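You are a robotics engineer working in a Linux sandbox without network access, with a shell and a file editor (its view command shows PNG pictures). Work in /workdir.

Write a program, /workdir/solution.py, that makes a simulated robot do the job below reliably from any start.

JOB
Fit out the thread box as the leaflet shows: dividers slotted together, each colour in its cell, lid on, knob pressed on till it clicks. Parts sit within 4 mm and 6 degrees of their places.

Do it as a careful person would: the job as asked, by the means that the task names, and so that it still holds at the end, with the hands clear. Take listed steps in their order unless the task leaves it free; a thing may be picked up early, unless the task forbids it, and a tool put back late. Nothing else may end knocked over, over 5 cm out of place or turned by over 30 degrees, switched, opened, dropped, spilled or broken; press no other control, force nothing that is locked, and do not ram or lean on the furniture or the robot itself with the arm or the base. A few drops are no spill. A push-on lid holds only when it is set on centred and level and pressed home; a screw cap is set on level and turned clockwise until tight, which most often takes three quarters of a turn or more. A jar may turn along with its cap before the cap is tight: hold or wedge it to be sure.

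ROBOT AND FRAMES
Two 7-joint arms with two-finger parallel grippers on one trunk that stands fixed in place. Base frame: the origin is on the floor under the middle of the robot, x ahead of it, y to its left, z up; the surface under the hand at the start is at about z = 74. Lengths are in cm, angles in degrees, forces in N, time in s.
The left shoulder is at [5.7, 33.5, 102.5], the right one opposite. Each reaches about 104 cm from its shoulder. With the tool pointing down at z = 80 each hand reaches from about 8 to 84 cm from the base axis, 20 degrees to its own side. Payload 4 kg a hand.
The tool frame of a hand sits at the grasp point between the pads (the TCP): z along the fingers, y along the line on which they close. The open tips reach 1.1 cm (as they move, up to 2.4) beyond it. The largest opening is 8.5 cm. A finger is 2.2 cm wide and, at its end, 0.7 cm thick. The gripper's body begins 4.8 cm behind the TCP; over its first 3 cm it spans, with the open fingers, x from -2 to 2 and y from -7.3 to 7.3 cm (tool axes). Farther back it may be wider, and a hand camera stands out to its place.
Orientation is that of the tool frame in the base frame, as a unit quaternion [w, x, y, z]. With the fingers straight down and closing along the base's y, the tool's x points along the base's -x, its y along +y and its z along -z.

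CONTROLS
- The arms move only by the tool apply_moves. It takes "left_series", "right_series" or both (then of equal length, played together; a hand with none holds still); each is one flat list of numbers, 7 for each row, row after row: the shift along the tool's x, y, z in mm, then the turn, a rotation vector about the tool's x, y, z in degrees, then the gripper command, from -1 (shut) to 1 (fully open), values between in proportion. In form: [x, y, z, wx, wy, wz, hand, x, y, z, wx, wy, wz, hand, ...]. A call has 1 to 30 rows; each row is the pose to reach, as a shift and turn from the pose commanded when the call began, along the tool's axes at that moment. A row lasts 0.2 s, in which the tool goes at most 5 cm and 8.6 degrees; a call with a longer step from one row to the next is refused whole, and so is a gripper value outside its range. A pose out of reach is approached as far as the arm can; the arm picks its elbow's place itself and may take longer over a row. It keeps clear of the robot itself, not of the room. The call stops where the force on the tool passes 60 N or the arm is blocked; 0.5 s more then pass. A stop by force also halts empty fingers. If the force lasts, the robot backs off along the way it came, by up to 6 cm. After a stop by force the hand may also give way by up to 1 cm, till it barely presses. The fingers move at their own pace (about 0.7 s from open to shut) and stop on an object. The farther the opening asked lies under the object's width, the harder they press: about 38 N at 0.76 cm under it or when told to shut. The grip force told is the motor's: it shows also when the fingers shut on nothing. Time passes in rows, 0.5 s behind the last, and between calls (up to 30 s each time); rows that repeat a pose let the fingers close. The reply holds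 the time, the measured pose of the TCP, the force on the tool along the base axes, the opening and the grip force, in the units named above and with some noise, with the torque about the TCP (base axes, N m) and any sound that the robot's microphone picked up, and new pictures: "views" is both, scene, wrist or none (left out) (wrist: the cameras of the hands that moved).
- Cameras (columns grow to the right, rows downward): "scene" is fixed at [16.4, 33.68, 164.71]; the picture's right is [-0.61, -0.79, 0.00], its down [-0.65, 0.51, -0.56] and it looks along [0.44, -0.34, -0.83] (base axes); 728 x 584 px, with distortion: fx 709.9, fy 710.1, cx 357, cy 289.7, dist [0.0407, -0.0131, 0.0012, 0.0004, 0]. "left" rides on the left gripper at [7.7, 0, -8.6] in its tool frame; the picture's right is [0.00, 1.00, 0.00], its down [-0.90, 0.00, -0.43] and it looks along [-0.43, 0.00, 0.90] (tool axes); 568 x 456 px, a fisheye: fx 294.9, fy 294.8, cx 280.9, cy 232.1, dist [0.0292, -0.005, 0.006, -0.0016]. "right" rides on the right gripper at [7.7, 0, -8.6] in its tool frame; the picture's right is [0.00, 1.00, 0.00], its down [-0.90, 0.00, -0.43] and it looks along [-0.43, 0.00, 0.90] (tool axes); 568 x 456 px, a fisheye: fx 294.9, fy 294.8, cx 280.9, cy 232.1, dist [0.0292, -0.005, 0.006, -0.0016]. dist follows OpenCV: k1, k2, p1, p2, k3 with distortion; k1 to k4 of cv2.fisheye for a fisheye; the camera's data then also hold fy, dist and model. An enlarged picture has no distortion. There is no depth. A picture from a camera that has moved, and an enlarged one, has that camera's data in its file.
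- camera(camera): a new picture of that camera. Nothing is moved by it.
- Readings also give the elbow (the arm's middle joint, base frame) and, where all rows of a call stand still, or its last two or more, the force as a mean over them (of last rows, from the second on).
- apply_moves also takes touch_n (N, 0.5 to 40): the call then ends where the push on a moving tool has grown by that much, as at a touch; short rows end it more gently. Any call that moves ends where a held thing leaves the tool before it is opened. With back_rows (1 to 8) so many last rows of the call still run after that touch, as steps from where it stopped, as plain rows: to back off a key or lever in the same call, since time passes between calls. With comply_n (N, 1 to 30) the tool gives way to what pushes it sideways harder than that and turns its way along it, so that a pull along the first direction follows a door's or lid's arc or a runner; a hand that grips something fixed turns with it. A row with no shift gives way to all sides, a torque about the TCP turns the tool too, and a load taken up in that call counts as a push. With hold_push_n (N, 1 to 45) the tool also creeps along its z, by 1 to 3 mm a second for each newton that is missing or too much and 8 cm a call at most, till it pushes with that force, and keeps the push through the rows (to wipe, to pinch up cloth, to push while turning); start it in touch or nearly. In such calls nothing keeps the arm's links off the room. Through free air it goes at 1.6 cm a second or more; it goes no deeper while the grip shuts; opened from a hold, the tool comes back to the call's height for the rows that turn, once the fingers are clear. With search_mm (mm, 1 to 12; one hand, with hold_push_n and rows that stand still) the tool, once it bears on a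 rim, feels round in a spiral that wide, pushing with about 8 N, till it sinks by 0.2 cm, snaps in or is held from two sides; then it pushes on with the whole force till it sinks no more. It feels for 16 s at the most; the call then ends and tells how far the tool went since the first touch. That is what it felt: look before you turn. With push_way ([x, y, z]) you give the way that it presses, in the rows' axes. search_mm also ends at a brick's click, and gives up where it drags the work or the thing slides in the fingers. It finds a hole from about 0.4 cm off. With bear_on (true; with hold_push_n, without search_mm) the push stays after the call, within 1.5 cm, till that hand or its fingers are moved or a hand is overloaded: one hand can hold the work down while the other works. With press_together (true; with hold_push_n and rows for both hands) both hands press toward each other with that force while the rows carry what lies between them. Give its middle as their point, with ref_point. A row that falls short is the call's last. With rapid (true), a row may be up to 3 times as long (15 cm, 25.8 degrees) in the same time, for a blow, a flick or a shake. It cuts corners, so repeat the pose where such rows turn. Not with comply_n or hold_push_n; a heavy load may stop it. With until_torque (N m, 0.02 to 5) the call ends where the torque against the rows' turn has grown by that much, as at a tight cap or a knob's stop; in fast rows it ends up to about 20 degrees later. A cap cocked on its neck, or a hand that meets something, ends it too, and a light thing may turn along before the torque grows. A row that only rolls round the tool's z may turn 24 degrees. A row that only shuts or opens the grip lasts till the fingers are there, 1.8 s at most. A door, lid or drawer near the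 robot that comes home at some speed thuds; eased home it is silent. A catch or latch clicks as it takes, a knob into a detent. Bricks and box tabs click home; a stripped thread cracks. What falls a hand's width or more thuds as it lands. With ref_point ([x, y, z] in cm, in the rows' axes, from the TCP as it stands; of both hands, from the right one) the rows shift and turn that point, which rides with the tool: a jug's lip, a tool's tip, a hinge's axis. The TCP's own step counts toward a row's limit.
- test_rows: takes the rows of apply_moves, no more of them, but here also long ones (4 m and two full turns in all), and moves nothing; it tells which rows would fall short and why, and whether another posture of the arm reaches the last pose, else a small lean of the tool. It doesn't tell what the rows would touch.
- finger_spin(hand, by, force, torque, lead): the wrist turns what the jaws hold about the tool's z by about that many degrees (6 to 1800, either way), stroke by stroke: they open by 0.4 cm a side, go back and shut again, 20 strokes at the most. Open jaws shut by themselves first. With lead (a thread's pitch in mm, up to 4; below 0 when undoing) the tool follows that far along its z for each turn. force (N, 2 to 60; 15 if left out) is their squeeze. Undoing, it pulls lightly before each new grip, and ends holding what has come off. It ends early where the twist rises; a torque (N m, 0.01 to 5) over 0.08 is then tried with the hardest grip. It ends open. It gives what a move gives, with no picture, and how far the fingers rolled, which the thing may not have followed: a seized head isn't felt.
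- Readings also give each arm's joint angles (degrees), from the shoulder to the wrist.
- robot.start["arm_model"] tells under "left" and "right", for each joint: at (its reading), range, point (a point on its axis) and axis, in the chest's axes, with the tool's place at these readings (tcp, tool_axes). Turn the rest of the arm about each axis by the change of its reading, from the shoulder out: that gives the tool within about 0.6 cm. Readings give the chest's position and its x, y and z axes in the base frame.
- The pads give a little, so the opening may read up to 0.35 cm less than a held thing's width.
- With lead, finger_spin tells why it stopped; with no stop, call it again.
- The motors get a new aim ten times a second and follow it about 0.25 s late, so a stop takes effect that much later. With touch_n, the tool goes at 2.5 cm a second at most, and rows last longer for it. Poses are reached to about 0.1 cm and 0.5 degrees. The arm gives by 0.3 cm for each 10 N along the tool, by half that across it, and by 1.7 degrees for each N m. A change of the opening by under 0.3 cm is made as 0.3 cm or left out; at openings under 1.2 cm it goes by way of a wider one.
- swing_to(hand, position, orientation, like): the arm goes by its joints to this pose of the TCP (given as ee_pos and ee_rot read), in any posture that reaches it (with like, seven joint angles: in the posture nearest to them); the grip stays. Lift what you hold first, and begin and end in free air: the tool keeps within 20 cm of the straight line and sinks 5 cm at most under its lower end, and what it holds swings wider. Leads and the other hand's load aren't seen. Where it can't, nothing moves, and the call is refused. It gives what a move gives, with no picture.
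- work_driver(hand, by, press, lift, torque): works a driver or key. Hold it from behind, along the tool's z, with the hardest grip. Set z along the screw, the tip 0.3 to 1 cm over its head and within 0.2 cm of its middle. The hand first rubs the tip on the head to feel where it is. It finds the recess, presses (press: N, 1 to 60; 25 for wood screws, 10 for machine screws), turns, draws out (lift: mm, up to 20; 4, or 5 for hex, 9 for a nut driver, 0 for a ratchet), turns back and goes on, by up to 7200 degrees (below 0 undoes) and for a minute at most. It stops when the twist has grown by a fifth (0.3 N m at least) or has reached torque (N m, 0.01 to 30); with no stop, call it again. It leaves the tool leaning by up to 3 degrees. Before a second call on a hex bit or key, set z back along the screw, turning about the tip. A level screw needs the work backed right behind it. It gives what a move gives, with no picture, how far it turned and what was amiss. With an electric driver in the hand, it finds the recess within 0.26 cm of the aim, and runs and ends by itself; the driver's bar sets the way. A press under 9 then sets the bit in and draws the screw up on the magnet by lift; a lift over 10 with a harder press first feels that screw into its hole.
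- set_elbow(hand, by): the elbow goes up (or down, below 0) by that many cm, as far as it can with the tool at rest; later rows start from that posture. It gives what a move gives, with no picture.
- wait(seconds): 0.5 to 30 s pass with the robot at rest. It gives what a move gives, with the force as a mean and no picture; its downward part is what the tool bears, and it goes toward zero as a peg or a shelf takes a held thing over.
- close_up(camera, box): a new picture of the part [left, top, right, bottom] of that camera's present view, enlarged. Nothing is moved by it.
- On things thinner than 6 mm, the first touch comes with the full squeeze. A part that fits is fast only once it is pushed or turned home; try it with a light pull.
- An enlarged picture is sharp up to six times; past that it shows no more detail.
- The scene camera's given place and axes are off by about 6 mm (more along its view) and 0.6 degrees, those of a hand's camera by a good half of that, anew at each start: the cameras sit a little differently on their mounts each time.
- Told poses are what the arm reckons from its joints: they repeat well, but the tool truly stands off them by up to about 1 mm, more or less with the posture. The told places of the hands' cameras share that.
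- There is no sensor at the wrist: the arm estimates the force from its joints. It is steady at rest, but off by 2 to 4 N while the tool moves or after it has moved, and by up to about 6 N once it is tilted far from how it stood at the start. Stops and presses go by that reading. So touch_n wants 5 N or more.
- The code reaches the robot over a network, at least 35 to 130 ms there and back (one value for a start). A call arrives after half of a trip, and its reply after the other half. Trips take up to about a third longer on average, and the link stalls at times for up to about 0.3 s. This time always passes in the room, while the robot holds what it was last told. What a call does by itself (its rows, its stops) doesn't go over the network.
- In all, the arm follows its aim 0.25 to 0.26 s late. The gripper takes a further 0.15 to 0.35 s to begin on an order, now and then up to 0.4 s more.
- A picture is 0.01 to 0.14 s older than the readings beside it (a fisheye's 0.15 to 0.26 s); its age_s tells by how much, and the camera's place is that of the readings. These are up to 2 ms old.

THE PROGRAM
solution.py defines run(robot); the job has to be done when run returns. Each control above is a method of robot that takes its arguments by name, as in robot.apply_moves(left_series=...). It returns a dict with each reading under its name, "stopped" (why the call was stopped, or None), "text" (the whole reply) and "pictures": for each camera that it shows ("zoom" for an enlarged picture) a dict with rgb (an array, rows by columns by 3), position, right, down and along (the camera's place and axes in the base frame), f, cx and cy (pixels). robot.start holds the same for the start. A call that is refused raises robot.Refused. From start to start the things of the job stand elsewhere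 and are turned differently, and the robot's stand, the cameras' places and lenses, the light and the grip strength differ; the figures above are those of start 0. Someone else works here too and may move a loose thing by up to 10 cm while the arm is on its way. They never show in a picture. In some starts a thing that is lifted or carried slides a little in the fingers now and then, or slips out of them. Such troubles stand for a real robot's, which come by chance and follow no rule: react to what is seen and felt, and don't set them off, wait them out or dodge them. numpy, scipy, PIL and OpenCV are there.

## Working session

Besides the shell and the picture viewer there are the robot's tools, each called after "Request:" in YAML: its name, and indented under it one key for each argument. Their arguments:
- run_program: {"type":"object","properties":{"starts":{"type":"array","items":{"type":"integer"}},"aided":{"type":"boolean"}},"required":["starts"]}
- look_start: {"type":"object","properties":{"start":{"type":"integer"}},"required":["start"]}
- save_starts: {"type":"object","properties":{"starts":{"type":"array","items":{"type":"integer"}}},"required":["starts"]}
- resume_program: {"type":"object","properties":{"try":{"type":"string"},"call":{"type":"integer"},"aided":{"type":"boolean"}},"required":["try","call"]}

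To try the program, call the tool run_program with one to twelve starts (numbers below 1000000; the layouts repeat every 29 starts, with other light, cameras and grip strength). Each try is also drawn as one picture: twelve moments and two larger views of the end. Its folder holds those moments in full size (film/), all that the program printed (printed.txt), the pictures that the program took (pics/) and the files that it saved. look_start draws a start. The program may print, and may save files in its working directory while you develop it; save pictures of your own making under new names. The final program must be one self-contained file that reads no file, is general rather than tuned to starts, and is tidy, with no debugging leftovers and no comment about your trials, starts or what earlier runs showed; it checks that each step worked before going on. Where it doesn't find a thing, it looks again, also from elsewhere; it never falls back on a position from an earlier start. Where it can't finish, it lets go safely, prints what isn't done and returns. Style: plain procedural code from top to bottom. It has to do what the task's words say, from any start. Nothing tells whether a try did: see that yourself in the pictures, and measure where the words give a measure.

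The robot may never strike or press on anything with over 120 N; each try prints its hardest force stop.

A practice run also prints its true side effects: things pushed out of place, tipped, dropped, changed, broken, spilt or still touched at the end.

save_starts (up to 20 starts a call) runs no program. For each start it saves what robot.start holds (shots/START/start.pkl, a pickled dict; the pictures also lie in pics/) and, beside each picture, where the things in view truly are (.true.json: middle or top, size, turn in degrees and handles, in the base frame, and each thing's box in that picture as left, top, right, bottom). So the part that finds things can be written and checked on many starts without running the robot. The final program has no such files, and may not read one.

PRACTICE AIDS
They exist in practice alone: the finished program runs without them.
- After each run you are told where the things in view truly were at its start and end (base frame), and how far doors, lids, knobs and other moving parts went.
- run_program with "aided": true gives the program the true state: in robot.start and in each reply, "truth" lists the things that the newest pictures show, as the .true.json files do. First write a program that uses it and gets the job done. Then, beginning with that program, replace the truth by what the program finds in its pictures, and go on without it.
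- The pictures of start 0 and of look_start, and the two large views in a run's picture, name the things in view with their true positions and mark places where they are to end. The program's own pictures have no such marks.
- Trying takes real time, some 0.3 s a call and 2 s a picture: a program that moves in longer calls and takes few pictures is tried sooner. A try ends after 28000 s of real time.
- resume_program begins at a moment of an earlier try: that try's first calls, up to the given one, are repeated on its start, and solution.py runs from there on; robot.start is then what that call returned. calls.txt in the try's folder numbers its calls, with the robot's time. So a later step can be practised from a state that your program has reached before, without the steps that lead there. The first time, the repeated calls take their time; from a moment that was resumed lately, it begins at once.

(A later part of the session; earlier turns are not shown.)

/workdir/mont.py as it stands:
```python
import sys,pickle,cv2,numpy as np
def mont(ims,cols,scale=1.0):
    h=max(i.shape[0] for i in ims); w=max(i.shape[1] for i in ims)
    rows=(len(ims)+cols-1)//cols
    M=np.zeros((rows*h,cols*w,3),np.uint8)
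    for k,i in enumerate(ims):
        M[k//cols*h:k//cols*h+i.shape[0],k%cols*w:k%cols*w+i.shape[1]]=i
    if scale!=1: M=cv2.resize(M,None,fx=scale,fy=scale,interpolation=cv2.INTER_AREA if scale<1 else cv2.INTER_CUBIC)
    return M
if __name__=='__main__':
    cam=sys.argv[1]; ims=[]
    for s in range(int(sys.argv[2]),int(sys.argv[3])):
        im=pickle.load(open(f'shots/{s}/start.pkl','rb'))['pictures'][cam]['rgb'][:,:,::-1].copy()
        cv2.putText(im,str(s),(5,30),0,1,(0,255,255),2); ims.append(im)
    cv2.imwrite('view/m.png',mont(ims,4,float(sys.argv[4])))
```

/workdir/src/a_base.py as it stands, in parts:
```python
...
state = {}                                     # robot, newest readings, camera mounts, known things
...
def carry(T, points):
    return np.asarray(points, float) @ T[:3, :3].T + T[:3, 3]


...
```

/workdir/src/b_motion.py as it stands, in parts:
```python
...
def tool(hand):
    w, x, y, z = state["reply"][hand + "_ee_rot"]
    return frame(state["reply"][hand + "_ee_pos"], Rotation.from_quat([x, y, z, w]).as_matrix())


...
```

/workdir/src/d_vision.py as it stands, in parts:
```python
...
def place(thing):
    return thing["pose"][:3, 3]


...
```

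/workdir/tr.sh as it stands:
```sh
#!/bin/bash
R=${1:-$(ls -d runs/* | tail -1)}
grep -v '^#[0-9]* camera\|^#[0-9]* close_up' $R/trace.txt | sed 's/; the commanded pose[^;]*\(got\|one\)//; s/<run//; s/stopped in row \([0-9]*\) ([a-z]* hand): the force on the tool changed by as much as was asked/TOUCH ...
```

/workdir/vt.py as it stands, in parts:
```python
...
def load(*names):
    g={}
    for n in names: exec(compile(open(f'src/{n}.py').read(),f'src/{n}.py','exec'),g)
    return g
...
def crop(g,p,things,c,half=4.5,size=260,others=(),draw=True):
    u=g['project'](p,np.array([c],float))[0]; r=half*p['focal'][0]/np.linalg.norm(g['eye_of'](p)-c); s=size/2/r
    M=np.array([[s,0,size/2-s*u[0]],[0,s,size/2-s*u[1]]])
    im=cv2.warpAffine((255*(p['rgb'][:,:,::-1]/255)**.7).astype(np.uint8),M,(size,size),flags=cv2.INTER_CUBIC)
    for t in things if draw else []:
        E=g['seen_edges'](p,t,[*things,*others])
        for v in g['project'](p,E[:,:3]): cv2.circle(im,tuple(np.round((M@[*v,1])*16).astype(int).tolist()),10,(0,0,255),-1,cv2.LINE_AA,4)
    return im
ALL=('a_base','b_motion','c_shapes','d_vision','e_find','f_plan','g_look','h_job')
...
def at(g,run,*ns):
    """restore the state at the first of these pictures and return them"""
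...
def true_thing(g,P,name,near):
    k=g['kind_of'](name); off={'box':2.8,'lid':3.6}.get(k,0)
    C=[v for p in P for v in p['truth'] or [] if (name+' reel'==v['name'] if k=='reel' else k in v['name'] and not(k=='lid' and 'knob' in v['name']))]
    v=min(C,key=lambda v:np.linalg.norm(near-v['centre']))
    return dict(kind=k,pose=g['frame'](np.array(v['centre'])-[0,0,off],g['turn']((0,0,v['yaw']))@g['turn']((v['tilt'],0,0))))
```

```bash
cd /workdir; ./tr.sh runs/017_start5 | cut -c1-230 | awk 'NR>188' | grep -v 'set_opening\|rise<\|survey' | head -130
```

```text
   hold [175, 176] ev0.25>0.35 d[-0.17  0.07 -0.09][-0.25  0.82  0.74] before second upper divider [64.45  1.   84.2 ] y-2.6 t179.5 after second upper divider [64.27  0.93 84.29] y-3.4 t178.8
#177 t341 lower<put l n7 {'touch_n': 8} p[64.69, 1.13, 84.62] y-1p-1r0 F[-0.4, 1.1, -0.4] g0.38 q[20, 63, -28, 43, 24, 79, -37]  
#178 t343 lower<put l n13 {'touch_n': 12} p[64.75, 1.15, 83.72] y-1p-0r-0 F[-1.6, 0.2, 1.1] g0.38 q[20, 64, -29, 44, 26, 78, -38] TOUCH7 
   refit [180, 181] OK ev0.41 moved0.02 box [64.42 -1.64 76.8 ] y-92.2 t0.0 | err[ 0.12 -0.14  0.  ] y-92.0 t0
   hold [180, 181] ev0.35>0.33 d[ 0.07  0.02 -0.  ][-0.45  0.39 -0.41] before  err[-0.05 -0.05  0.05] y-1.0 t179 after second upper divider [64.62  1.03 84.46] y-1.6 t179.1 | err[ 0.02 -0.07  0.06] y-1.0 t179
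#182 t347 lower<put l n7 {'touch_n': 8} p[64.7, 1.16, 84.53] y-2p-2r-1 F[-0.1, 0.4, -0.3] g0.38 q[20, 64, -28, 40, 25, 81, -37]  
#183 t350 lower<put l n13 {'touch_n': 12} p[64.68, 1.11, 80.34] y-2p-1r-1 F[-1.0, 0.4, 3.7] g0.38 q[20, 66, -27, 44, 26, 75, -37]  
   refit [186, 187] OK ev0.42 moved0.01 box [64.41 -1.63 76.8 ] y-92.2 t0.0 | err[ 0.11 -0.13  0.  ] y-92.0 t0
   refit [186, 187] OK ev0.28 moved0.09 second upper divider [64.61  1.07 77.8 ] y-2.4 t180.0 | err[ 0.11 -0.13  0.  ] y-2.0 t180
PLAN red left cost 1.8 final True from red [51.62 31.26 77.5 ] y-0.0 t0.0 | err[ 0.32 -0.04  0.  ] y86.0 t0
#189 t361 travel<take l n12  p[51.28, 31.52, 84.81] y-45p15r-0 F[-0.2, -0.1, 0.2] g4.99 q[-40, 40, -50, 111, 36, 34, 16]  
   refit [190] OK ev0.38 moved0.38 red [51.24 31.2  77.5 ] y-0.0 t0.0 | err[-0.06 -0.1   0.  ] y86.0 t0
#191 t363 lower<take l n4 {'touch_n': 8} p[51.01, 31.53, 83.78] y-45p15r-0 F[0.5, -1.2, -1.1] g4.99 q[-40, 40, -49, 113, 36, 32, 16]  
   refit [192] OK ev0.40 moved0.06 red [51.28 31.24 77.5 ] y0.0 t0.0 | err[-0.02 -0.06  0.  ] y86.0 t0
#193 t364 take l n1  p[51.04, 31.53, 83.57] y-45p15r-0 F[-0.2, -0.9, -0.8] g4.99 q[-39, 40, -48, 113, 37, 32, 15]  
#194 t366 lower<take l n7 {'touch_n': 8} p[50.93, 31.47, 81.23] y-45p15r-0 F[-0.3, 0.1, -1.1] g4.99 q[-36, 42, -45, 114, 39, 28, 13]  
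#197 t373 travel<put l n12  p[69.77, 3.86, 89.37] y-47p15r0 F[1.4, -0.4, -1.3] g3.49 q[6, 58, -43, 55, 34, 63, 7]  
   refit [198, 199] OK ev0.43 moved0.04 box [64.37 -1.66 76.8 ] y-92.2 t0.0 | err[ 0.07 -0.16  0.  ] y-92.0 t0
   hold [198, 199] ev0.32>0.36 d[ 0.16  0.02 -0.25][1.24 0.11 0.33] before  err[ 0.04 -0.07 -0.07] y84.0 t0 after red [70.09  3.45 85.82] y133.0 t0.9 | err[ 0.09 -0.15  0.22] y84.0 t0
#200 t375 travel<put l n5  p[69.84, 4.06, 89.06] y-62p15r1 F[0.4, 0.0, -2.0] g3.49 q[4, 62, -49, 49, 35, 70, 25]  
   refit [201, 202] OK ev0.42 moved0.03 box [64.34 -1.66 76.8 ] y-92.3 t0.0 | err[ 0.04 -0.16  0.  ] y-92.0 t0
   hold [201, 202] ev0.38>0.39 d[-0.01  0.03 -0.02][-0.02 -0.15 -0.  ] before  err[ 0.07 -0.12  0.2 ] y69.0 t1 after red [69.94  3.58 85.51] y117.8 t0.4 | err[ 0.04 -0.12  0.21] y69.0 t1
#203 t377 lower<put l n7 {'touch_n': 8} p[69.86, 4.03, 86.66] y-63p15r1 F[1.1, 0.1, -1.0] g3.49 q[3, 63, -48, 52, 35, 66, 25]  
#204 t380 lower<put l n13 {'touch_n': 8} p[69.9, 4.01, 82.71] y-62p15r1 F[-0.2, 0.2, 2.6] g3.49 q[3, 65, -47, 54, 36, 61, 24]  
   refit [207, 208] OK ev0.41 moved0.01 box [64.34 -1.65 76.8 ] y-92.2 t0.0 | err[ 0.04 -0.15  0.  ] y-92.0 t0
   refit [207, 208] OK ev0.32 moved0.29 red [69.92  3.59 78.9 ] y117.9 t0.0 | err[-0.08 -0.01  0.  ] y70.0 t0
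PLAN orange left cost 1.7 final True from orange [56.64 38.58 77.5 ] y-0.0 t0.0 | err[ 0.34 -0.02  0.  ] y65.0 t0
#210 t390 travel<take l n13  p[56.29, 38.79, 85.47] y-45p15r-0 F[0.8, 0.2, 0.0] g5.06 q[-45, 45, -50, 99, 32, 43, 30]  
   refit [211] OK ev0.43 moved0.34 orange [56.31 38.52 77.5 ] y-0.0 t0.0 | err[ 0.01 -0.08  0.  ] y65.0 t0
#212 t392 lower<take l n5 {'touch_n': 8} p[56.03, 38.81, 83.65] y-45p15r-0 F[0.9, -0.1, -0.1] g5.06 q[-45, 46, -49, 101, 34, 40, 29]  
   refit [213] OK ev0.40 moved0.04 orange [56.27 38.53 77.5 ] y-0.0 t0.0 | err[-0.03 -0.07  0.  ] y65.0 t0
#214 t393 take l n1  p[56.02, 38.83, 83.65] y-45p15r-0 F[1.8, -0.2, -0.2] g5.06 q[-44, 46, -49, 100, 34, 40, 29]  
#215 t395 lower<take l n7 {'touch_n': 8} p[55.93, 38.8, 81.31] y-45p15r0 F[-1.0, 0.5, -1.0] g5.06 q[-43, 48, -46, 102, 35, 36, 28]  
#218 t403 travel<put l n15  p[69.43, -1.49, 89.92] y-47p15r0 F[0.3, 0.2, -1.2] g3.46 q[13, 60, -41, 48, 33, 66, 6]  
   refit [219, 220] OK ev0.43 moved0.03 box [64.36 -1.65 76.8 ] y-92.3 t0.0 | err[ 0.06 -0.15  0.  ] y-92.0 t0
   hold [219, 220] ev0.36>0.34 d[ 0.1   0.03 -0.14][ 0.41 -0.04  0.11] before  err[ 0.    0.   -0.02] y62.0 t0 after orange [69.72 -1.86 86.23] y132.5 t0.4 | err[ 0.02 -0.06  0.13] y62.0 t0
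#221 t405 travel<put l n5  p[69.64, -1.47, 89.85] y-62p15r1 F[0.4, -0.9, -0.7] g3.46 q[11, 63, -45, 43, 33, 71, 23]  
   refit [222, 223] OK ev0.41 moved0.01 box [64.38 -1.65 76.8 ] y-92.2 t0.0 | err[ 0.08 -0.15  0.  ] y-92.0 t0
   hold [222, 223] ev0.37>0.37 d[ 0.01  0.01 -0.01][-0.05 -0.06 -0.01] before  err[-0.   -0.13  0.16] y48.0 t1 after orange [69.79 -1.94 86.18] y118.1 t0.3 | err[-0.01 -0.14  0.18] y48.0 t1
#224 t408 lower<put l n9 {'touch_n': 8} p[69.59, -1.35, 86.79] y-62p15r0 F[-0.1, 1.5, -0.6] g3.46 q[10, 64, -46, 46, 35, 67, 22]  
#225 t411 lower<put l n13 {'touch_n': 8} p[69.65, -1.44, 82.74] y-62p15r0 F[-0.4, 0.2, 3.5] g3.46 q[10, 67, -44, 49, 36, 62, 21]  
   refit [228, 229] OK ev0.44 moved0.06 box [64.33 -1.63 76.8 ] y-92.2 t0.0 | err[ 0.03 -0.13  0.  ] y-92.0 t0
   refit [228, 229] OK ev0.39 moved0.17 orange [69.73 -1.85 78.9 ] y117.5 t0.0 | err[-0.07 -0.15  0.  ] y47.0 t0
#231 t422 travel<look_from l n24  p[42.82, 38.72, 88.22] y60p-0r0 F[0.4, -0.1, -0.8] g8.48 q[-23, 23, -18, 114, 9, 45, -61]  
#233 t426 travel<look_from l n19  p[42.28, 36.57, 88.13] y165p-0r0 F[0.8, 0.6, -0.6] g8.48 q[1, 20, 9, 116, -4, 44, -155]  
#235 t431 travel<look_from l n19  p[42.71, 37.45, 88.08] y53p-0r-0 F[0.4, 1.4, 0.1] g8.48 q[-22, 23, -20, 114, 11, 45, -57]  
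#236 t435 travel<look_from l n20  p[43.02, 38.38, 88.17] y-60p0r-1 F[-0.5, -0.2, -1.0] g8.48 q[-44, 30, -50, 114, 31, 50, 37]  
PLAN yellow left cost 0.5 final False from yellow [42.94 38.57 75.74] y-95.6 t90.0 | err[ 0.04 -0.03  0.04] y85.0 t90
#239 t443 travel<take l n11  p[42.88, 38.55, 85.28] y-5p-0r0 F[-0.1, -0.3, -0.7] g4.99 q[-32, 29, -32, 115, 22, 42, -8]  
   refit [240] OK ev0.39 moved0.04 yellow [42.92 38.54 75.75] y-95.9 t90.0 | err[ 0.02 -0.06  0.05] y85.0 t90
#241 t447 lower<take l n16 {'touch_n': 8} p[42.94, 38.52, 79.79] y-6p0r-0 F[-0.1, 0.1, -1.1] g4.99 q[-28, 35, -27, 119, 29, 32, -13]  
   refit [242] OK ev0.36 moved0.10 yellow [42.83 38.57 75.75] y-95.7 t90.0 | err[-0.07 -0.03  0.05] y85.0 t90
#243 t448 take l n1  p[42.87, 38.61, 79.56] y-6p0r-0 F[1.0, -0.1, -0.8] g4.99 q[-28, 35, -26, 119, 29, 32, -14]  
#244 t450 lower<take l n7 {'touch_n': 8} p[42.82, 38.57, 77.28] y-6p-0r0 F[-0.5, 0.2, 0.4] g4.99 q[-26, 38, -24, 120, 31, 29, -16]  
#247 t456 travel<put l n10  p[38.01, 11.96, 86.45] y-0p0r0 F[0.0, 0.8, -1.1] g3.46 q[10, 28, -32, 113, 21, 44, -53]  
   hold [248, 249] ev0.32>0.37 d[ 0.2   0.09 -0.23][0.01 1.18 0.45] before  err[-0.09 -0.05 -0.05] y90.0 t90 after yellow [38.21 11.86 85.08] y169.0 t88.8 | err[ 0.11 -0.14  0.18] y90.0 t90
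#250 t462 lower<put l n22 {'touch_n': 8} p[37.88, 12.16, 78.59] y1p-1r-0 F[-0.4, 0.0, 0.1] g3.46 q[15, 37, -24, 117, 27, 32, -59]  
#251 t464 lower<put l n5 {'touch_n': 8} p[37.87, 12.07, 77.32] y1p-1r-0 F[-0.3, 0.5, 1.0] g3.46 q[17, 39, -23, 117, 28, 30, -60] TOUCH5 
   refit [254, 255] OK ev0.37 moved0.22 yellow [37.97 11.93 75.75] y-89.6 t90.0 | err[ 0.07 -0.17  0.05] y90.0 t90
#257 t473 travel<look_from l n12  p[38.08, 12.13, 88.15] y60p-0r-0 F[0.4, 0.6, -0.6] g8.51 q[21, 24, -15, 112, 8, 46, -101]  
#259 t478 travel<look_from l n20  p[37.99, 12.06, 88.15] y-56p-0r-0 F[-0.6, 0.9, -0.9] g8.51 q[1, 30, -46, 112, 28, 50, -5]  
#260 t483 travel<look_from l n22  p[37.61, 11.9, 88.19] y-180p0r-0 F[-0.2, -0.9, 0.4] g8.51 q[-13, 48, -78, 112, 52, 67, 94]  
#262 t488 travel<look_from l n21  p[38.08, 11.69, 88.07] y-60p-0r0 F[0.5, 0.9, -0.2] g8.51 q[1, 31, -46, 111, 29, 51, -2]  
PLAN yellow left cost 2.4 final False from yellow [37.8  12.04 75.74] y87.8 t90.0 | err[-0.1  -0.06  0.04] y90.0 t90
#265 t495 travel<take l n17  p[37.22, 11.99, 85.52] y0p-30r-0 F[-0.6, 1.7, 0.8] g4.99 q[6, 46, -31, 90, 6, 74, -37]  
   refit [266] OK ev0.40 moved0.21 yellow [37.99 11.95 75.75] y89.9 t90.0 | err[ 0.09 -0.15  0.05] y90.0 t90
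#267 t499 lower<take l n17 {'touch_n': 8} p[37.41, 11.98, 79.58] y-0p-30r0 F[-1.4, 1.5, 0.0] g4.99 q[6, 53, -30, 91, 9, 67, -37]  
   refit [268] OK ev0.45 moved0.02 yellow [38.01 11.94 75.75] y90.0 t90.0 | err[ 0.11 -0.16  0.05] y90.0 t90
#269 t500 take l n1  p[37.45, 11.96, 79.36] y-0p-30r-0 F[-1.2, 1.7, 0.5] g4.99 q[7, 53, -30, 92, 9, 67, -37]  
#270 t502 lower<take l n7 {'touch_n': 8} p[37.4, 11.9, 77.07] y-0p-30r0 F[-0.8, 1.3, -0.9] g4.99 q[7, 55, -29, 92, 10, 65, -36]  
#273 t510 travel<put l n13  p[37.57, 3.0, 86.66] y-45p7r31 F[-0.6, 1.2, -1.1] g3.46 q[-14, 48, -56, 108, 8, 40, 6]  
#274 t513 travel<put l n15  p[38.03, -6.57, 85.53] y-90p60r0 F[0.4, 0.0, -2.6] g3.46 q[-17, 67, -59, 125, 37, -11, 44]  
   hold [275, 276] ev0.35>0.47 d[0.03 0.07 0.03][0.46 0.88 0.77] before  err[0.03 0.05 0.14] y-27.0 t180 after yellow [37.97 -8.   86.15] y90.1 t1.3 | err[-0.03  0.    0.15] y-27.0 t180
#277 t518 lower<put l n22 {'touch_n': 8} p[38.04, -6.58, 77.82] y-90p59r1 F[0.5, 0.0, -1.8] g3.46 q[-14, 75, -51, 122, 40, -16, 48]  
#278 t520 lower<put l n5 {'touch_n': 8} p[38.09, -6.58, 76.49] y-90p60r1 F[0.5, 0.3, 3.2] g3.46 q[-13, 77, -50, 122, 41, -18, 49]  
   refit [281, 282] OK ev0.43 moved0.19 yellow [38.01 -8.03 76.9 ] y90.1 t0.0 | err[ 0.01 -0.03  0.  ] y-27.0 t180
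#284 t531 travel<watch_box l n20  p[43.83, 5.28, 92.48] y13p-2r44 F[0.1, -0.9, -1.7] g8.51 q[-31, 40, -61, 120, -16, 16, -14]  
#285 t537 travel<watch_box l n23  p[49.77, 17.85, 100.44] y120p-30r1 F[0.3, -0.8, -1.6] g8.51 q[-15, 14, -22, 108, -28, 44, -107]  
PLAN yellow right cost 1.4 final True from yellow [38.01 -8.03 76.9 ] y90.1 t0.0 | err[ 0.01 -0.03  0.  ] y-27.0 t180 OLD
#287 t544 travel<take r n20  p[44.06, -14.69, 93.15] y-18p3r-15 F[-0.8, -1.0, 1.1] g5.06 q[-13, 21, -40, 113, 6, 39, -46]  
#288 t549 travel<take r n22  p[38.01, -7.99, 85.18] y90p-0r0 F[-0.2, -0.6, 0.3] g5.06 q[2, 40, -54, 109, 42, 53, 12]  
   refit [289] OK ev0.41 moved0.07 yellow [38.08 -8.04 76.9 ] y90.1 t0.0 | err[ 0.08 -0.04  0.  ] y-27.0 t180
#290 t551 lower<take r n6 {'touch_n': 8} p[38.08, -8.06, 83.26] y90p0r0 F[-0.3, -1.9, 0.4] g5.06 q[4, 42, -52, 110, 44, 50, 11]  
   refit [291] OK ev0.42 moved0.08 yellow [38.02 -8.1  76.9 ] y90.1 t0.0 | err[ 0.02 -0.1   0.  ] y-27.0 t180
#292 t552 take r n1  p[38.0, -8.09, 82.95] y90p-0r-0 F[-0.9, -0.4, 0.4] g5.06 q[4, 42, -52, 110, 44, 50, 11]  
#293 t554 lower<take r n6 {'touch_n': 8} p[38.06, -8.12, 80.84] y90p-0r-0 F[0.4, -0.1, -0.3] g5.06 q[5, 44, -49, 112, 46, 47, 9]  
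#296 t561 travel<put r n11  p[69.51, -7.14, 90.06] y88p0r0 F[-0.4, 0.2, -0.5] g3.46 q[13, 67, -48, 29, 43, 92, 54]  
   refit [297, 298] OK ev0.45 moved0.15 box [64.41 -1.51 76.8 ] y-92.1 t0.0 | err[ 0.11 -0.01  0.  ] y-92.0 t0
   hold [297, 298] ev0.30>0.35 d[ 0.2   0.02 -0.23][ 0.23  0.11 -0.  ] before  err[ 0.02 -0.04 -0.04] y-29.0 t180 after yellow [69.55 -6.95 86.39] y-92.3 t0.1 | err[0.05 0.15 0.19] y-29.0 t180
#299 t564 lower<put r n9 {'touch_n': 8} p[69.6, -7.33, 86.84] y88p0r0 F[-1.6, 0.1, 0.9] g3.46 q[12, 68, -47, 34, 43, 88, 52]  
#300 t567 lower<put r n13 {'touch_n': 8} p[69.56, -7.26, 82.79] y88p-0r0 F[-1.3, -1.2, 6.6] g3.46 q[10, 70, -48, 38, 45, 83, 51]  
   refit [303, 304] OK ev0.44 moved0.02 box [64.4  -1.52 76.8 ] y-92.2 t0.0 | err[ 0.1  -0.02  0.  ] y-92.0 t0
   refit [303, 304] OK ev0.39 moved0.18 yellow [69.64 -6.98 79.25] y-92.0 t1.2 | err[0.04 0.22 0.35] y-28.0 t180
PLAN yellow right cost 2.0 final True from yellow [69.64 -6.98 79.25] y-92.0 t1.2 | err[0.04 0.22 0.35] y-28.0 t180
#307 t579 travel<take r n11  p[69.34, -7.37, 85.84] y45p15r0 F[-1.4, -0.8, 0.5] g5.06 q[0, 58, -45, 63, 39, 58, 4]  
   refit [308] OK ev0.32 moved0.39 yellow [69.61 -7.15 78.9 ] y-92.0 t0.0 | err[0.01 0.05 0.  ] y-28.0 t180
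#309 t580 lower<take r n2 {'touch_n': 8} p[69.37, -7.43, 85.19] y45p14r1 F[-1.1, -0.4, 0.9] g5.06 q[1, 59, -44, 63, 39, 57, 3]  
   refit [310] OK ev0.38 moved0.12 yellow [69.6  -7.27 78.9 ] y-92.0 t0.0 | err[ 0.   -0.07  0.  ] y-28.0 t180
#311 t581 take r n1  p[69.25, -7.54, 84.96] y45p14r1 F[-0.6, 1.9, 1.1] g5.06 q[1, 59, -44, 63, 39, 58, 2]  
#312 t583 lower<take r n7 {'touch_n': 8} p[69.34, -7.45, 82.77] y45p14r1 F[-0.8, -0.1, 2.4] g5.06 q[1, 60, -43, 65, 40, 55, 2]  
#315 t588 travel<put r n2  p[69.33, -7.36, 89.86] y43p14r1 F[-1.9, -1.6, 0.2] g3.49 q[2, 56, -45, 60, 38, 63, 2]  
   refit [316, 317] OK ev0.45 moved0.03 box [64.37 -1.53 76.8 ] y-92.0 t0.0 | err[ 0.07 -0.03  0.  ] y-92.0 t0
   hold [316, 317] ev0.30>0.37 d[ 0.09  0.04 -0.21][0.15 0.31 0.04] before  err[-0.07  0.08 -0.09] y-31.0 t180 after yellow [69.69 -7.12 86.24] y-137.2 t0.2 | err[-0.01  0.08  0.14] y-31.0 t180
#318 t590 travel<put r n5  p[69.12, -7.19, 89.78] y28p14r1 F[-0.3, -0.3, 1.2] g3.49 q[6, 54, -40, 61, 37, 62, -14]  
   refit [319, 320] OK ev0.42 moved0.02 box [64.36 -1.52 76.8 ] y-92.1 t0.0 | err[ 0.06 -0.02  0.  ] y-92.0 t0
   hold [319, 320] ev0.31>0.34 d[-0.05 -0.02  0.01][ 0.43 -0.24  0.11] before  err[0.01 0.14 0.16] y-46.0 t180 after yellow [69.46 -7.07 86.13] y-152.0 t0.6 | err[-0.04  0.13  0.13] y-46.0 t180
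#321 t593 lower<put r n9 {'touch_n': 8} p[69.2, -7.24, 86.77] y28p14r1 F[0.4, -0.7, 1.0] g3.49 q[6, 55, -38, 64, 38, 58, -16]  
#322 t596 lower<put r n13 {'touch_n': 8} p[69.23, -7.21, 82.69] y28p14r1 F[0.2, -0.6, 5.8] g3.49 q[5, 58, -38, 66, 40, 53, -18]  
   refit [325, 326] OK ev0.44 moved0.02 box [64.38 -1.51 76.8 ] y-92.1 t0.0 | err[ 0.08 -0.01  0.  ] y-92.0 t0
   refit [325, 326] OK ev0.32 moved0.17 yellow [69.71 -7.1  78.9 ] y-152.1 t0.0 | err[0.01 0.1  0.  ] y-46.0 t180
#328 t606 travel<look_from r n15  p[52.7, -42.42, 87.94] y59p1r1 F[-0.1, 1.4, 0.5] g8.51 q[-42, 42, -50, 95, 36, 59, 40] stopped in row 15 (right hand): the arm was blocked (upper arm on something outside) the right upper arm lean
SETBACK stopped in row 15 (right hand): the arm was blocked (upper arm on something outside)
STOCK [] missing; wall -58.032518433739696
     box [64.3  -1.52 76.8 ] y-91.9 t0.0 | err[-0.   -0.02  0.  ] y-92.0 t0 ev0.41
     lid [ 72.28 -33.3   78.32] y79.2 t0.3 | err[-0.02  0.1   0.12] y79.0 t0 ev0.59
     red [69.91  3.65 78.9 ] y118.3 t0.0 | err[-0.09  0.05  0.  ] y70.0 t0 ev0.35
     orange [69.73 -1.72 78.9 ] y117.8 t0.0 | err[-0.07 -0.02  0.  ] y47.0 t0 ev0.40
     blue [52.99 15.86 77.5 ] y0.0 t0.0 | err[-0.01 -0.04  0.  ] y-140.0 t0 ev0.38
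     purple [ 54.81 -28.24  77.5 ] y-0.0 t0.0 | err[0.01 0.06 0.  ] y98.0 t0 ev0.40
     pink [53.85 25.24 77.5 ] y0.0 t0.0 | err[-0.05 -0.06  0.  ] y-159.0 t0 ev0.36
     white [47.43 23.56 77.5 ] y0.0 t0.0 | err[-0.07 -0.14  0.  ] y-13.0 t0 ev0.37
     black [57.98 31.45 77.5 ] y-0.0 t0.0 | err[-0.02 -0.05  0.  ] y-90.0 t0 ev0.38
     green [ 51.11 -47.02  75.75] y179.1 t90.0 | err[ 0.01 -0.02  0.05] y-1.0 t90 ev0.38
     first lower divider [67.09 -1.61 77.8 ] y87.9 t0.0 | err[-0.01 -0.01  0.  ] y-92.0 t0 ev0.34
     second lower divider [61.65 -1.68 77.8 ] y87.9 t0.0 | err[-0.05 -0.28  0.  ] y-92.0 t0 ev0.29
     first upper divider [64.31 -4.24 77.8 ] y-2.1 t180.0 | err[0.01 0.06 0.  ] y-2.0 t180 ev0.35
     second upper divider [64.52  1.23 77.8 ] y-2.0 t180.0 | err[0.02 0.03 0.  ] y-2.0 t180 ev0.35
     knob [ 49.99 -26.81  75.7 ] y-0.0 t0.0 | err[-0.01  0.09 -0.  ] y-117.0 t0 ev0.44
     yellow [69.59 -7.14 78.9 ] y-151.9 t0.0 | err[-0.11  0.06  0.  ] y-46.0 t180 ev0.38
#357 t670 travel<watch_box l n26  p[49.69, 17.98, 100.43] y120p-30r-0 F[1.4, 0.5, -1.9] g8.51 q[-25, 16, -34, 108, -22, 43, -113]  hardest press of base, trunk or arm so far: 45 N stops so far: 1
```

```bash
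cd /workdir; ./tr.sh runs/017_start11 | cut -c1-210 | awk 'NR>38' | grep 'PLAN\|SETBACK\|TOUCH\|hold\|FAILED\|blocked\|lower<put.*12}' | head -70; cat src/t_mech3.py; sed -n 1,30p src/t_mech.py
```

```text
PLAN first lower divider left cost 1.0 final True from first lower divider [69.99 33.18 76.4 ] y90.0 t0.0 | err[ 0.09 -0.02  0.  ] y-90.0 t0
   hold [43, 44] ev0.27>0.37 d[-0.02 -0.02 -0.31][-0.13  0.56  0.98] before  err[ 0.01 -0.07  0.05] y-93.0 t0 after first lower divider [68.23  6.44 84.76] y86.1 t0.8 | err[ 0.03 -0.06  0.36] y-93.0 t0
#46 t136 lower<put l n13 {'touch_n': 12} p[68.28, 6.36, 80.4] y-92p-1r-0 F[-2.9, 0.2, 6.8] g0.38 q[11, 70, -46, 42, 44, 79, 52]  
PLAN first lower divider right cost 0.8 final True from first lower divider [68.31  6.36 78.15] y87.8 t0.9 | err[ 0.01 -0.04  0.35] y-92.0 t0 OLD
   hold [65, 66] ev0.33>0.47 d[ 0.58 -0.02 -0.16][-0.39 -0.37  0.12] before  err[ 0.11  0.49 -0.07] y-93.0 t0 after first lower divider [68.4   5.79 84.24] y87.3 t0.3 | err[ 0.1  -0.11 -0.16] y-93.0 t0
#68 t176 lower<put r n13 {'touch_n': 12} p[68.43, 6.66, 80.28] y-93p-24r0 F[-1.8, -1.3, 0.6] g0.38 q[18, 67, -18, 45, -6, 58, -114]  
PLAN second lower divider left cost 0.5 final True from second lower divider [73.79 33.18 76.4 ] y90.0 t0.0 | err[ 0.09 -0.02 -0.  ] y-90.0 t0 OLD
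   hold [85, 86] ev0.13>0.27 d[ 0.33  0.06 -0.3 ][ 0.35 -0.33 -0.13] before  err[-0.05 -0.07 -0.03] y-93.0 t0 after second lower divider [63.03  6.95 84.67] y86.9 t0.4 | err[0.03 0.25 0.27] y-93.0 t0
#88 t209 lower<put l n13 {'touch_n': 12} p[62.88, 6.4, 82.08] y88p0r0 F[-2.0, 1.1, -0.3] g0.38 q[20, 56, -10, 61, 10, 64, -118] TOUCH10 
   hold [90, 91] ev0.15>0.43 d[-0.7  -0.02 -0.12][  0.11 -13.33   0.19] before  err[0.01 0.34 0.2 ] y-93.0 t14 after second lower divider [62.85  5.94 84.52] y86.9 t13.5 | err[-0.05 -0.36  0.32] y-93.0 t14
   hold [94, 95] ev0.42>0.44 d[ 0.05 -0.02 -0.12][ 0.05 -0.48  0.05] before  err[ 0.04 -0.38  0.19] y-93.0 t0 after second lower divider [62.92  6.64 84.52] y87.3 t0.4 | err[ 0.02 -0.36  0.32] y-93.0 t0
#97 t218 lower<put l n13 {'touch_n': 12} p[62.85, 6.22, 81.9] y87p14r1 F[-2.2, -4.3, 1.7] g0.38 q[30, 60, -2, 51, 15, 76, -124] TOUCH10 
   hold [99, 100] ev0.30>0.32 d[0.   0.02 0.24][-0.16  0.39  0.02] before  err[ 0.02 -0.42  0.26] y-92.0 t13 after second lower divider [62.94  6.74 84.13] y87.3 t0.4 | err[ 0.04 -0.36  0.03] y-92.0 t13
#102 t225 lower<put l n13 {'touch_n': 12} p[62.97, 6.64, 82.07] y88p14r0 F[-1.5, 1.5, 3.5] g0.38 q[30, 60, -2, 51, 14, 76, -123] TOUCH10 
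   hold [104, 105] ev0.34>0.37 d[ 0.09  0.01 -0.12][ 0.08  5.58 -0.04] before  err[-0.04 -0.45  0.04] y-92.0 t13 after second lower divider [62.98  6.71 84.57] y87.6 t5.7 | err[-0.02 -0.39  0.17] y-92.0 t13
#107 t232 lower<put l n13 {'touch_n': 12} p[62.86, 6.27, 81.89] y88p8r0 F[-2.1, -0.9, 2.7] g0.38 q[28, 58, -3, 55, 11, 71, -121] TOUCH11 
SETBACK the second lower divider does not go down into its place
   refit [112, 114, 116] FAILED ev0.00 moved0.00 red [55.83 36.5  77.5 ] y-0.0 t0.0 | err[ 0.03 -0.    0.  ] y-90.0 t0
   refit [112, 114, 116] FAILED ev0.00 moved0.00 orange [63.63 39.77 77.5 ] y-0.0 t0.0 | err[ 0.03 -0.03  0.  ] y42.0 t0
   refit [112, 114, 116] FAILED ev0.00 moved0.00 yellow [55.83 43.17 77.5 ] y0.0 t0.0 | err[ 0.03 -0.03  0.  ] y-90.0 t0
   refit [112, 114, 116] FAILED ev0.09 moved0.00 black [64.24 33.67 77.5 ] y-0.0 t0.0 | err[ 0.04 -0.03  0.  ] y108.0 t0
   refit [112, 114, 116] FAILED ev0.04 moved0.00 second upper divider [81.41 33.2  76.41] y-90.0 t180.0 | err[ 0.11 -0.    0.01] y-90.0 t180
   hold [126, 127] ev0.32>0.33 d[ 0.01 -0.    0.04][-0.2   5.77  0.02] before  err[ 0.04 -0.36  0.15] y-92.0 t13 after second lower divider [62.94  6.56 84.41] y87.5 t5.6 | err[ 0.04 -0.34  0.11] y-92.0 t13
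#129 t311 lower<put l n13 {'touch_n': 12} p[62.88, 6.57, 81.88] y88p3r0 F[-1.7, -1.5, 0.5] g0.38 q[24, 56, -6, 60, 8, 66, -118] TOUCH11 
   hold [131, 132] ev0.23>0.30 d[-0.03 -0.03 -0.11][-0.03  4.27  0.19] before  err[ 0.   -0.44  0.1 ] y-92.0 t14 after second lower divider [62.87  6.52 84.51] y87.4 t4.2 | err[-0.03 -0.48  0.21] y-92.0 t14
#134 t317 lower<put l n13 {'touch_n': 12} p[63.01, 6.94, 82.39] y88p-2r0 F[-2.3, 0.3, 1.3] g0.38 q[21, 54, -7, 62, 5, 64, -115] TOUCH9 
   hold [136, 137] ev0.30>0.36 d[0.07 0.01 0.16][ 0.    3.22 -0.27] before  err[-0.04 -0.42  0.12] y-92.0 t10 after second lower divider [62.98  6.64 84.26] y88.0 t3.2 | err[-0.02 -0.36 -0.04] y-92.0 t10
#139 t324 lower<put l n13 {'touch_n': 12} p[62.89, 6.84, 81.82] y88p-5r0 F[-1.4, -0.5, 3.0] g0.38 q[19, 54, -8, 64, 2, 60, -112] TOUCH11 
   hold [141, 142] ev0.32>0.36 d[ 0.14  0.01 -0.07][-0.02  7.52  0.01] before  err[ 0.05 -0.35  0.05] y-92.0 t14 after second lower divider [62.86  6.7  84.41] y87.7 t7.5 | err[ 0.06 -0.2   0.11] y-92.0 t14
#144 t331 lower<put l n13 {'touch_n': 12} p[62.92, 6.94, 81.71] y88p-12r0 F[-0.9, -0.2, 2.8] g0.38 q[13, 53, -11, 68, -3, 55, -106] TOUCH11 
   hold [146, 147] ev0.25>0.42 d[-0.07  0.   -0.13][ 0.15 11.12 -0.08] before  err[ 0.05 -0.26 -0.01] y-92.0 t14 after second lower divider [62.96  6.5  84.53] y87.7 t11.2 | err[ 0.06 -0.3   0.13] y-92.0 t14
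#149 t339 lower<put l n13 {'touch_n': 12} p[62.97, 7.44, 79.93] y88p-24r0 F[-4.3, -0.1, 7.1] g0.38 q[3, 55, -19, 74, -12, 47, -93]  
PLAN second lower divider right cost 0.3 final True from second lower divider [62.94  6.23 78.24] y87.4 t0.5 | err[ 0.04 -0.57  0.44] y-92.0 t0 OLD
   hold [168, 169] ev0.38>0.43 d[ 0.46 -0.04  0.09][-0.34 -0.4   0.51] before  err[ 0.07 -0.54 -0.04] y-92.0 t0 after second lower divider [62.95  7.03 84.36] y87.0 t0.6 | err[ 0.05 -0.07 -0.04] y-92.0 t0
#171 t378 lower<put r n13 {'touch_n': 12} p[62.99, 5.99, 80.55] y88p11r-1 F[-2.9, -1.6, 5.0] g0.38 q[13, 72, -57, 49, 48, 71, 36]  
PLAN first upper divider left cost 0.9 final True from first upper divider [77.7  33.35 76.4 ] y-89.9 t180.0 | err[ 0.2   0.15 -0.  ] y-90.0 t180 OLD
   hold [190, 191] ev0.31>0.34 d[ 0.29 -0.01 -0.07][0.87 0.14 0.3 ] before  err[ 0.08  0.03 -0.05] y-2.0 t180 after first upper divider [65.87  3.82 84.52] y-2.7 t179.3 | err[0.37 0.02 0.02] y-2.0 t180
#193 t426 lower<put l n13 {'touch_n': 12} p[65.34, 3.8, 80.48] y-2p0r1 F[-3.7, 0.0, 5.6] g0.38 q[17, 63, -24, 50, 22, 70, -35]  
PLAN first upper divider right cost 0.8 final True from first upper divider [65.55  3.26 78.33] y-2.1 t179.1 | err[ 0.35 -0.54  0.53] y-2.0 t180 OLD
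   hold [210, 211] ev0.09>0.43 d[-0.64 -0.01  0.5 ][ 0.64 -0.   -0.11] before  err[ 0.61 -0.05  0.59] y-3.0 t179 after first upper divider [64.72  3.79 83.84] y-2.9 t179.3 | err[ 0.02 -0.01  0.04] y-3.0 t179
#213 t463 lower<put r n13 {'touch_n': 12} p[65.91, 3.71, 80.96] y-3p4r0 F[-1.8, -1.1, 0.3] g0.38 q[24, 68, -31, 40, 32, 74, -48]  
PLAN first upper divider right cost 0.7 final True from first upper divider [65.56  3.28 77.8 ] y-2.8 t180.0 | err[ 0.26 -0.52  0.  ] y-3.0 t180
   hold [228, 229] ev0.29>0.37 d[-0.34 -0.02 -0.01][ 0.11  0.39 -0.03] before  err[ 0.32 -0.1   0.05] y-3.0 t179 after first upper divider [64.98  3.74 84.43] y-2.8 t179.2 | err[-0.02 -0.06  0.03] y-3.0 t179
#231 t486 lower<put r n12 {'touch_n': 12} p[65.66, 3.45, 80.45] y-3p4r0 F[-1.5, -1.2, 0.7] g0.38 q[24, 68, -32, 42, 34, 73, -48]  
SETBACK the second upper divider is not to be seen
PLAN second upper divider left cost 1.8 final True from second upper divider [81.41 33.18 76.4 ] y-90.1 t180.0 | err[ 0.11 -0.02  0.  ] y-90.0 t180 OLD
   hold [276, 277] ev0.26>0.35 d[ 0.19 -0.01  0.3 ][0.36 0.62 0.35] before  err[-0.04 -0.06  0.39] y-3.0 t180 after second upper divider [65.75  8.85 83.99] y-3.3 t179.1 | err[ 0.15 -0.05  0.09] y-3.0 t180
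#279 t602 lower<put l n13 {'touch_n': 12} p[65.42, 8.83, 80.86] y-3p-0r0 F[-1.6, 0.0, 5.4] g0.38 q[11, 61, -29, 56, 26, 69, -33]  
PLAN red left cost 1.3 final True from red [55.82 36.5  77.49] y-0.0 t0.0 | err[ 0.02  0.   -0.01] y-90.0 t0
   hold [294, 295] ev0.30>0.40 d[ 0.31 -0.01 -0.07][ 0.73  1.46 -0.01] before  err[-0.    0.05  0.11] y-93.0 t1 after red [70.82 11.05 85.59] y72.6 t1.9 | err[-0.08 -0.25  0.19] y-93.0 t1
   hold [297, 298] ev0.35>0.38 d[-0.09  0.02  0.09][ 0.22 -0.52 -0.  ] before  err[-0.16 -0.18  0.3 ] y-123.0 t1 after red [71.1  11.4  85.51] y42.5 t0.7 | err[-0.1  -0.1   0.21] y-123.0 t1
PLAN orange left cost 1.8 final True from orange [63.61 39.77 77.5 ] y-0.0 t0.0 | err[ 0.01 -0.03 -0.  ] y42.0 t0
   hold [316, 317] ev0.33>0.38 d[-0.11  0.06 -0.12][-0.08 -1.91  0.02] before  err[-0.02 -0.02 -0.05] y40.0 t0 after orange [70.95  6.02 85.99] y-77.3 t1.9 | err[ 0.05 -0.08  0.09] y40.0 t0
PLAN yellow left cost 1.7 final True from yellow [55.83 43.16 77.5 ] y-0.0 t0.0 | err[ 0.03 -0.04 -0.  ] y-90.0 t0
   hold [334, 335] ev0.32>0.39 d[ 0.16  0.08 -0.32][-0.31  0.57 -0.08] before  err[ 0.06 -0.04  0.  ] y-93.0 t1 after yellow [70.46  0.45 86.35] y132.4 t0.5 | err[ 0.06 -0.15  0.35] y-93.0 t1
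   hold [337, 338] ev0.43>0.44 d[ 0.03 -0.01  0.01][0.11 0.52 0.03] before  err[ 0.05 -0.14  0.3 ] y-78.0 t1 after yellow [70.58  0.55 86.  ] y147.4 t0.6 | err[ 0.08 -0.15  0.3 ] y-78.0 t1
PLAN yellow right cost 1.9 final True from yellow [70.66  0.44 79.27] y147.6 t1.2 | err[ 0.16 -0.16  0.37] y-78.0 t0 OLD
   hold [360, 361] ev0.35>0.36 d[ 0.13  0.01 -0.09][-0.24  0.27 -0.06] before  err[-0.04 -0.1   0.03] y-80.0 t0 after yellow [70.63  0.58 86.15] y-122.5 t0.6 | err[ 0.03 -0.02  0.15] y-80.0 t0
PLAN green right cost 1.7 final True from green [ 56.35 -34.07  77.5 ] y0.0 t0.0 | err[ 0.05 -0.07  0.  ] y-76.0 t0
#369 t756 travel<take r n13  p[58.23, -28.3, 85.37] y35p15r-0 F[-2.1, -2.0, -2.2] g4.96 q[-31, 45, -50, 100, 41, 41, -1] stopped in row 11 (right hand): the arm was blocked (upper arm on something outside) the 
SETBACK stopped in row 11 (right hand): the arm was blocked (upper arm on something outside)
PLAN green right cost 1.7 final True from green [ 56.35 -34.07  77.5 ] y0.0 t0.0 | err[ 0.05 -0.07  0.  ] y-76.0 t0 OLD
#401 t830 travel<take r n12  p[49.3, -32.33, 96.35] y20p6r-1 F[-2.2, -2.1, -2.5] g5.06 q[-43, 30, -61, 100, 29, 61, -7] stopped in row 7 (right hand): the arm was blocked (upper arm on something outside) the ri
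SETBACK stopped in row 7 (right hand): the arm was blocked (upper arm on something outside)
PLAN green right cost 1.7 final True from green [ 56.34 -34.07  77.5 ] y0.0 t0.0 | err[ 0.04 -0.07  0.  ] y-76.0 t0 OLD
#433 t902 travel<take r n12  p[48.47, -32.02, 97.35] y17p6r-0 F[-2.9, -2.1, -2.5] g5.06 q[-43, 30, -64, 100, 29, 63, -12] stopped in row 6 (right hand): the arm was blocked (upper arm on something outside) the 
SETBACK stopped in row 6 (right hand): the arm was blocked (upper arm on something outside)
SETBACK no hand can get at the first lower divider
def tr(name,r=None):
    r=r or state['reply']
    return [(t['centre'],t['yaw'],t['tilt']) for t in r.get('truth',[]) if name in t['name']]
def snap(name,hand):
    r=call('camera',camera=hand); note('   TRUTH',name,tr(name,r)); return tr(name,r)
def run(robot):
    state.update(robot=robot, reply=robot.start, opening={'left':8.5,'right':2}, shoulder={'left':np.array([5.7,33.5,102.5]),'right':np.array([5.7,-33.5,102.5])})
    def at(tipP,R,op): return frame(np.array(tipP)-R[:,2]*tip_reach(op),R)
    h='right'; call('wait',seconds=.5)
    lid=np.array(snap('window lid',h)[0][0])
    set_opening(h,4.5)
    k=np.array(snap('knob',h)[0][0]) if tr('knob') else np.array([51.7, -47.2, 75.7])
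    for dz in (14,8,4,2,2):
        G=at(k-Z*.1,aim(0),2.4); move(h,shifted(G,Z*dz),rest=2); k=np.array(snap('knob',h)[0][0])
    G=at(k-Z*.1,aim(0),2.4)
    move(h,G,step=.5,touch_n=8); set_opening(h,0); snap('knob',h)
    move(h,shifted(G,Z*14)); G=at(lid+Z*(2.9+1.0),aim(0),2.4); move(h,shifted(G,Z*4)); move(h,shifted(G,Z*1.2),rest=2);move(h,shifted(G,Z*1.2),rest=2); snap('knob',h)
    move(h,shifted(G,-Z*.3),step=.15,touch_n=6); snap('knob',h)
    send(h,[tool(h)]*10,hold_push_n=15); snap('knob',h)
    send(h,[tool(h)]*10,hold_push_n=25); snap('knob',h)
    send(h,[tool(h)]*10,hold_push_n=35); snap('knob',h)
    move(h,shifted(tool(h),Z*1),step=.15,touch_n=6); snap('knob',h); snap('window',h); move(h,shifted(tool(h),-Z*1),step=.15,touch_n=6)
    set_opening(h,4.5); move(h,shifted(tool(h),Z*8)); snap('knob',h)
def tr(name,r=None):
    r=r or state['reply']
    return [(t['centre'],t['yaw'],t['tilt']) for t in r.get('truth',[]) if name in t['name']]
def snap(name,hand):
    r=call('camera',camera=hand); note('   TRUTH',name,tr(name,r))
def run(robot):
    start_state(robot)
    T={t['name']:t for t in robot.start['truth']}
    D=sorted([t['centre'] for t in robot.start['truth'] if 'div' in t['name']])
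    B=frame(np.array(T['thread box']['centre'])-Z*2.8,turn(Z*T['thread box']['yaw']))
    swing('right',frame((34,-30,106),aim(0)))
    h='left'
    def at(tipP,R,op): return frame(np.array(tipP)-R[:,2]*tip_reach(op),R)
    swing(h,frame((60,30,100),aim(0)))
    for i,d in enumerate(D):
        # a lean across the divider only as far as the reach needs it
        for roll in range(0,30,2):
            R=turn(Y*-roll)@aim(-90 if i<2 else 90); G=at(np.array(d)+Z*0.3,R,0.4)
            if posture(h,shifted(G,Z*6))[1]<1.5: break
        note('roll',roll)
        set_opening(h,2.0); move(h,shifted(G,Z*8)); move(h,shifted(G,-G[:3,2]*3),rest=2); snap('div',h)
        move(h,G,step=.5,touch_n=10); set_opening(h,0); call('wait',seconds=.5); snap('div',h)
        move(h,shifted(tool(h),Z*2),step=.3); snap('div',h); move(h,shifted(tool(h),Z*6)); snap('div',h)
        off=[(0,2.7,0),(0,-2.7,0),(2.7,0,0),(-2.7,0,0)][i]; yw=T['thread box']['yaw']+(0 if i<2 else 90)
        best=min([(posture(h,at(carry(B,off)+Z*(3.7+6),aim(yw+a,p),.4))[1]+abs(p)/30,a,p) for a in(0,180) for p in range(-25,31,5)])
        note('best',best)
        G=at(carry(B,off)+Z*3.7,aim(yw+best[1],0),.4); G=at(carry(B,off)+Z*3.7,aim(yw+best[1],0),.4)
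        move(h,shifted(G,Z*10)); move(h,shifted(G,Z*4.5),rest=2); snap('div',h)
        move(h,shifted(G,-Z*.3),step=.3,touch_n=12); call('wait',seconds=.5); set_opening(h,1.6); move(h,shifted(tool(h),Z*8),rest=1); snap('div',h)
    swing(h,frame((34,32,106),aim(0)))
```

```bash
cd /workdir; ls runs/*/pics | grep -i zoom | head -5; f=$(ls runs/*/pics/*zoom*.json | grep -v true | tail -1); echo $f; cat $f; echo; grep -n close_up src_old/*.py src_v2/*.py src/t_*.py | head; cat runs/017_start5/pics/$(ls runs/017_start5/pics | grep json | grep -v true | sed -n 20p)
```

```text
001_zoom.json
001_zoom.png
004_zoom.json
004_zoom.png
007_zoom.json
runs/011_start0/pics/112_zoom.json
{"position": [71.86, 41.69, 91.87], "right": [1.0, 0.0039, -0.0021], "down": [0.0041, -0.6382, 0.7698], "along": [0.0017, -0.7698, -0.6383], "f": 1743.9, "cx": 283.0, "cy": 782.0, "age_s": 0.204}
src_old/dev_log.py:7:    if name in('camera','close_up'): note(f'#{_n[0]} {name}'); return r
src_old/t_geom.py:21:            log.append(dict(hand=hand,pic=robot.close_up(camera=hand,box=b)['pictures']['zoom'],gap=gap(hand),tool=tool(hand),tag=tag+'_z',box=b))
src_v2/dev_log.py:7:    if name in('camera','close_up'): note(f'#{_n[0]} {name}'); return r
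src_v2/t_geom.py:21:            log.append(dict(hand=hand,pic=robot.close_up(camera=hand,box=b)['pictures']['zoom'],gap=gap(hand),tool=tool(hand),tag=tag+'_z',box=b))
src/t_geom.py:21:            log.append(dict(hand=hand,pic=robot.close_up(camera=hand,box=b)['pictures']['zoom'],gap=gap(hand),tool=tool(hand),tag=tag+'_z',box=b))
{"position": [44.11, -30.63, 104.07], "right": [-0.866, 0.5, -0.0022], "down": [0.2817, 0.4917, 0.824], "along": [0.4131, 0.7129, -0.5667], "f": 294.9, "cx": 280.9, "cy": 232.1, "fy": 294.8, "dist": [0.0292, -0.005, 0.006, -0.0016], "model": "fisheye", "age_s": 0.198}
```

```bash
cd /workdir; cat > w3.py <<'E'
import pickle,glob,numpy as np
for f in glob.glob('runs/011_start0/*.pkl'):
    L=pickle.load(open(f,'rb'))
    for l in L:
        if 'box' in l: p=l['pic']; print(l['tag'],l['box'],p['rgb'].shape,p['f'],p['cx'],p['cy'],list(p.keys()))
E
python3 w3.py | head -12 | cut -c1-200; python3 - <<'E'
import pickle,numpy as np
# elbow positions at photos
for run in ['017_start5','017_start11']:
    R=pickle.load(open(f'/workdir/runs/{run}/rec.pkl','rb'))['rec']
    print(run,min(r['reply']['right_elbow'][1] for r in R),max(r['reply']['left_elbow'][1] for r in R))
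E
grep -h "blocked" runs/017_start*/trace.txt | cut -c1-600 | head -3
```

```text
box_z [134, 83, 428, 377] (568, 568, 3) 480.0 283.5 288.6 ['position', 'right', 'down', 'along', 'f', 'cx', 'cy', 'age_s', 'rgb']
box_z [346, 164, 409, 227] (568, 568, 3) 2118.9 -451.3 566.8 ['position', 'right', 'down', 'along', 'f', 'cx', 'cy', 'age_s', 'rgb']
box_z [122, 72, 441, 391] (568, 568, 3) 428.1 282.6 285.2 ['position', 'right', 'down', 'along', 'f', 'cx', 'cy', 'age_s', 'rgb']
box_z [284, 294, 342, 352] (568, 568, 3) 2118.9 38.1 -402.1 ['position', 'right', 'down', 'along', 'f', 'cx', 'cy', 'age_s', 'rgb']
box_z [119, 70, 439, 390] (568, 568, 3) 425.2 288.0 288.5 ['position', 'right', 'down', 'along', 'f', 'cx', 'cy', 'age_s', 'rgb']
box_z [281, 293, 339, 351] (568, 568, 3) 2118.9 60.9 -393.1 ['position', 'right', 'down', 'along', 'f', 'cx', 'cy', 'age_s', 'rgb']
box_z [130, 81, 426, 378] (568, 568, 3) 472.8 290.4 289.8 ['position', 'right', 'down', 'along', 'f', 'cx', 'cy', 'age_s', 'rgb']
box_z [200, 135, 275, 209] (568, 568, 3) 2097.9 610.0 732.3 ['position', 'right', 'down', 'along', 'f', 'cx', 'cy', 'age_s', 'rgb']
box_z [145, 95, 418, 368] (568, 568, 3) 531.1 282.3 285.2 ['position', 'right', 'down', 'along', 'f', 'cx', 'cy', 'age_s', 'rgb']
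box_z [144, 120, 262, 238] (568, 568, 3) 1239.1 647.5 535.7 ['position', 'right', 'down', 'along', 'f', 'cx', 'cy', 'age_s', 'rgb']
lid_z [137, 87, 422, 372] (568, 568, 3) 500.3 287.1 289.8 ['position', 'right', 'down', 'along', 'f', 'cx', 'cy', 'age_s', 'rgb']
lid_z [255, 205, 304, 255] (568, 568, 3) 2118.9 294.2 298.9 ['position', 'right', 'down', 'along', 'f', 'cx', 'cy', 'age_s', 'rgb']
017_start5 -47.62 54.8
017_start11 -47.81 58.71
#369 t756 travel<take r n13  p[58.23, -28.3, 85.37] y35p15r-0 F[-2.1, -2.0, -2.2] g4.96 q[-31, 45, -50, 100, 41, 41, -1] stopped in row 11 (right hand): the arm was blocked (upper arm on something outside); the commanded pose is now the measured one the right upper arm leant on something, up to 32 N stops so far: 1
SETBACK stopped in row 11 (right hand): the arm was blocked (upper arm on something outside); the commanded pose is now the measured one
#401 t830 travel<take r n12  p[49.3, -32.33, 96.35] y20p6r-1 F[-2.2, -2.1, -2.5] g5.06 q[-43, 30, -61, 100, 29, 61, -7] stopped in row 7 (right hand): the arm was blocked (upper arm on something outside); the commanded pose is now the measured one the right upper arm leant on something, up to 75 N hardest press of base, trunk or arm so far: 71 N stops so far: 2
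```

```bash
cd /workdir; export OMP_NUM_THREADS=1; cat > w4.py <<'E'
from vt import *
g=load(*ALL); globals().update(g)
ims=[]
for run,n,name in [('017_start5',37,'first lower divider'),('017_start5',39,'first lower divider'),('017_start5',136,'first upper divider')]:
    P=at(g,run,n); t=true_thing(g,P,name,place(state['things'][name])); oth=[v for k,v in state['things'].items() if k not in(name,'box')]
    T=tool('left'); e=max([carry(t['pose'],(s*6,0,0))+1.8*Z for s in(1,-1)],key=lambda p:p@T[:3,0])
    ims.append(np.vstack([crop(g,P[0],[t],place(t)+2*T[:3,0],9,420,oth,draw=False),crop(g,P[0],[t],e,3,420,oth)]))
cv2.imwrite('view/m.png',np.hstack(ims))
E
python3 w4.py
```

```text
(no output)
```

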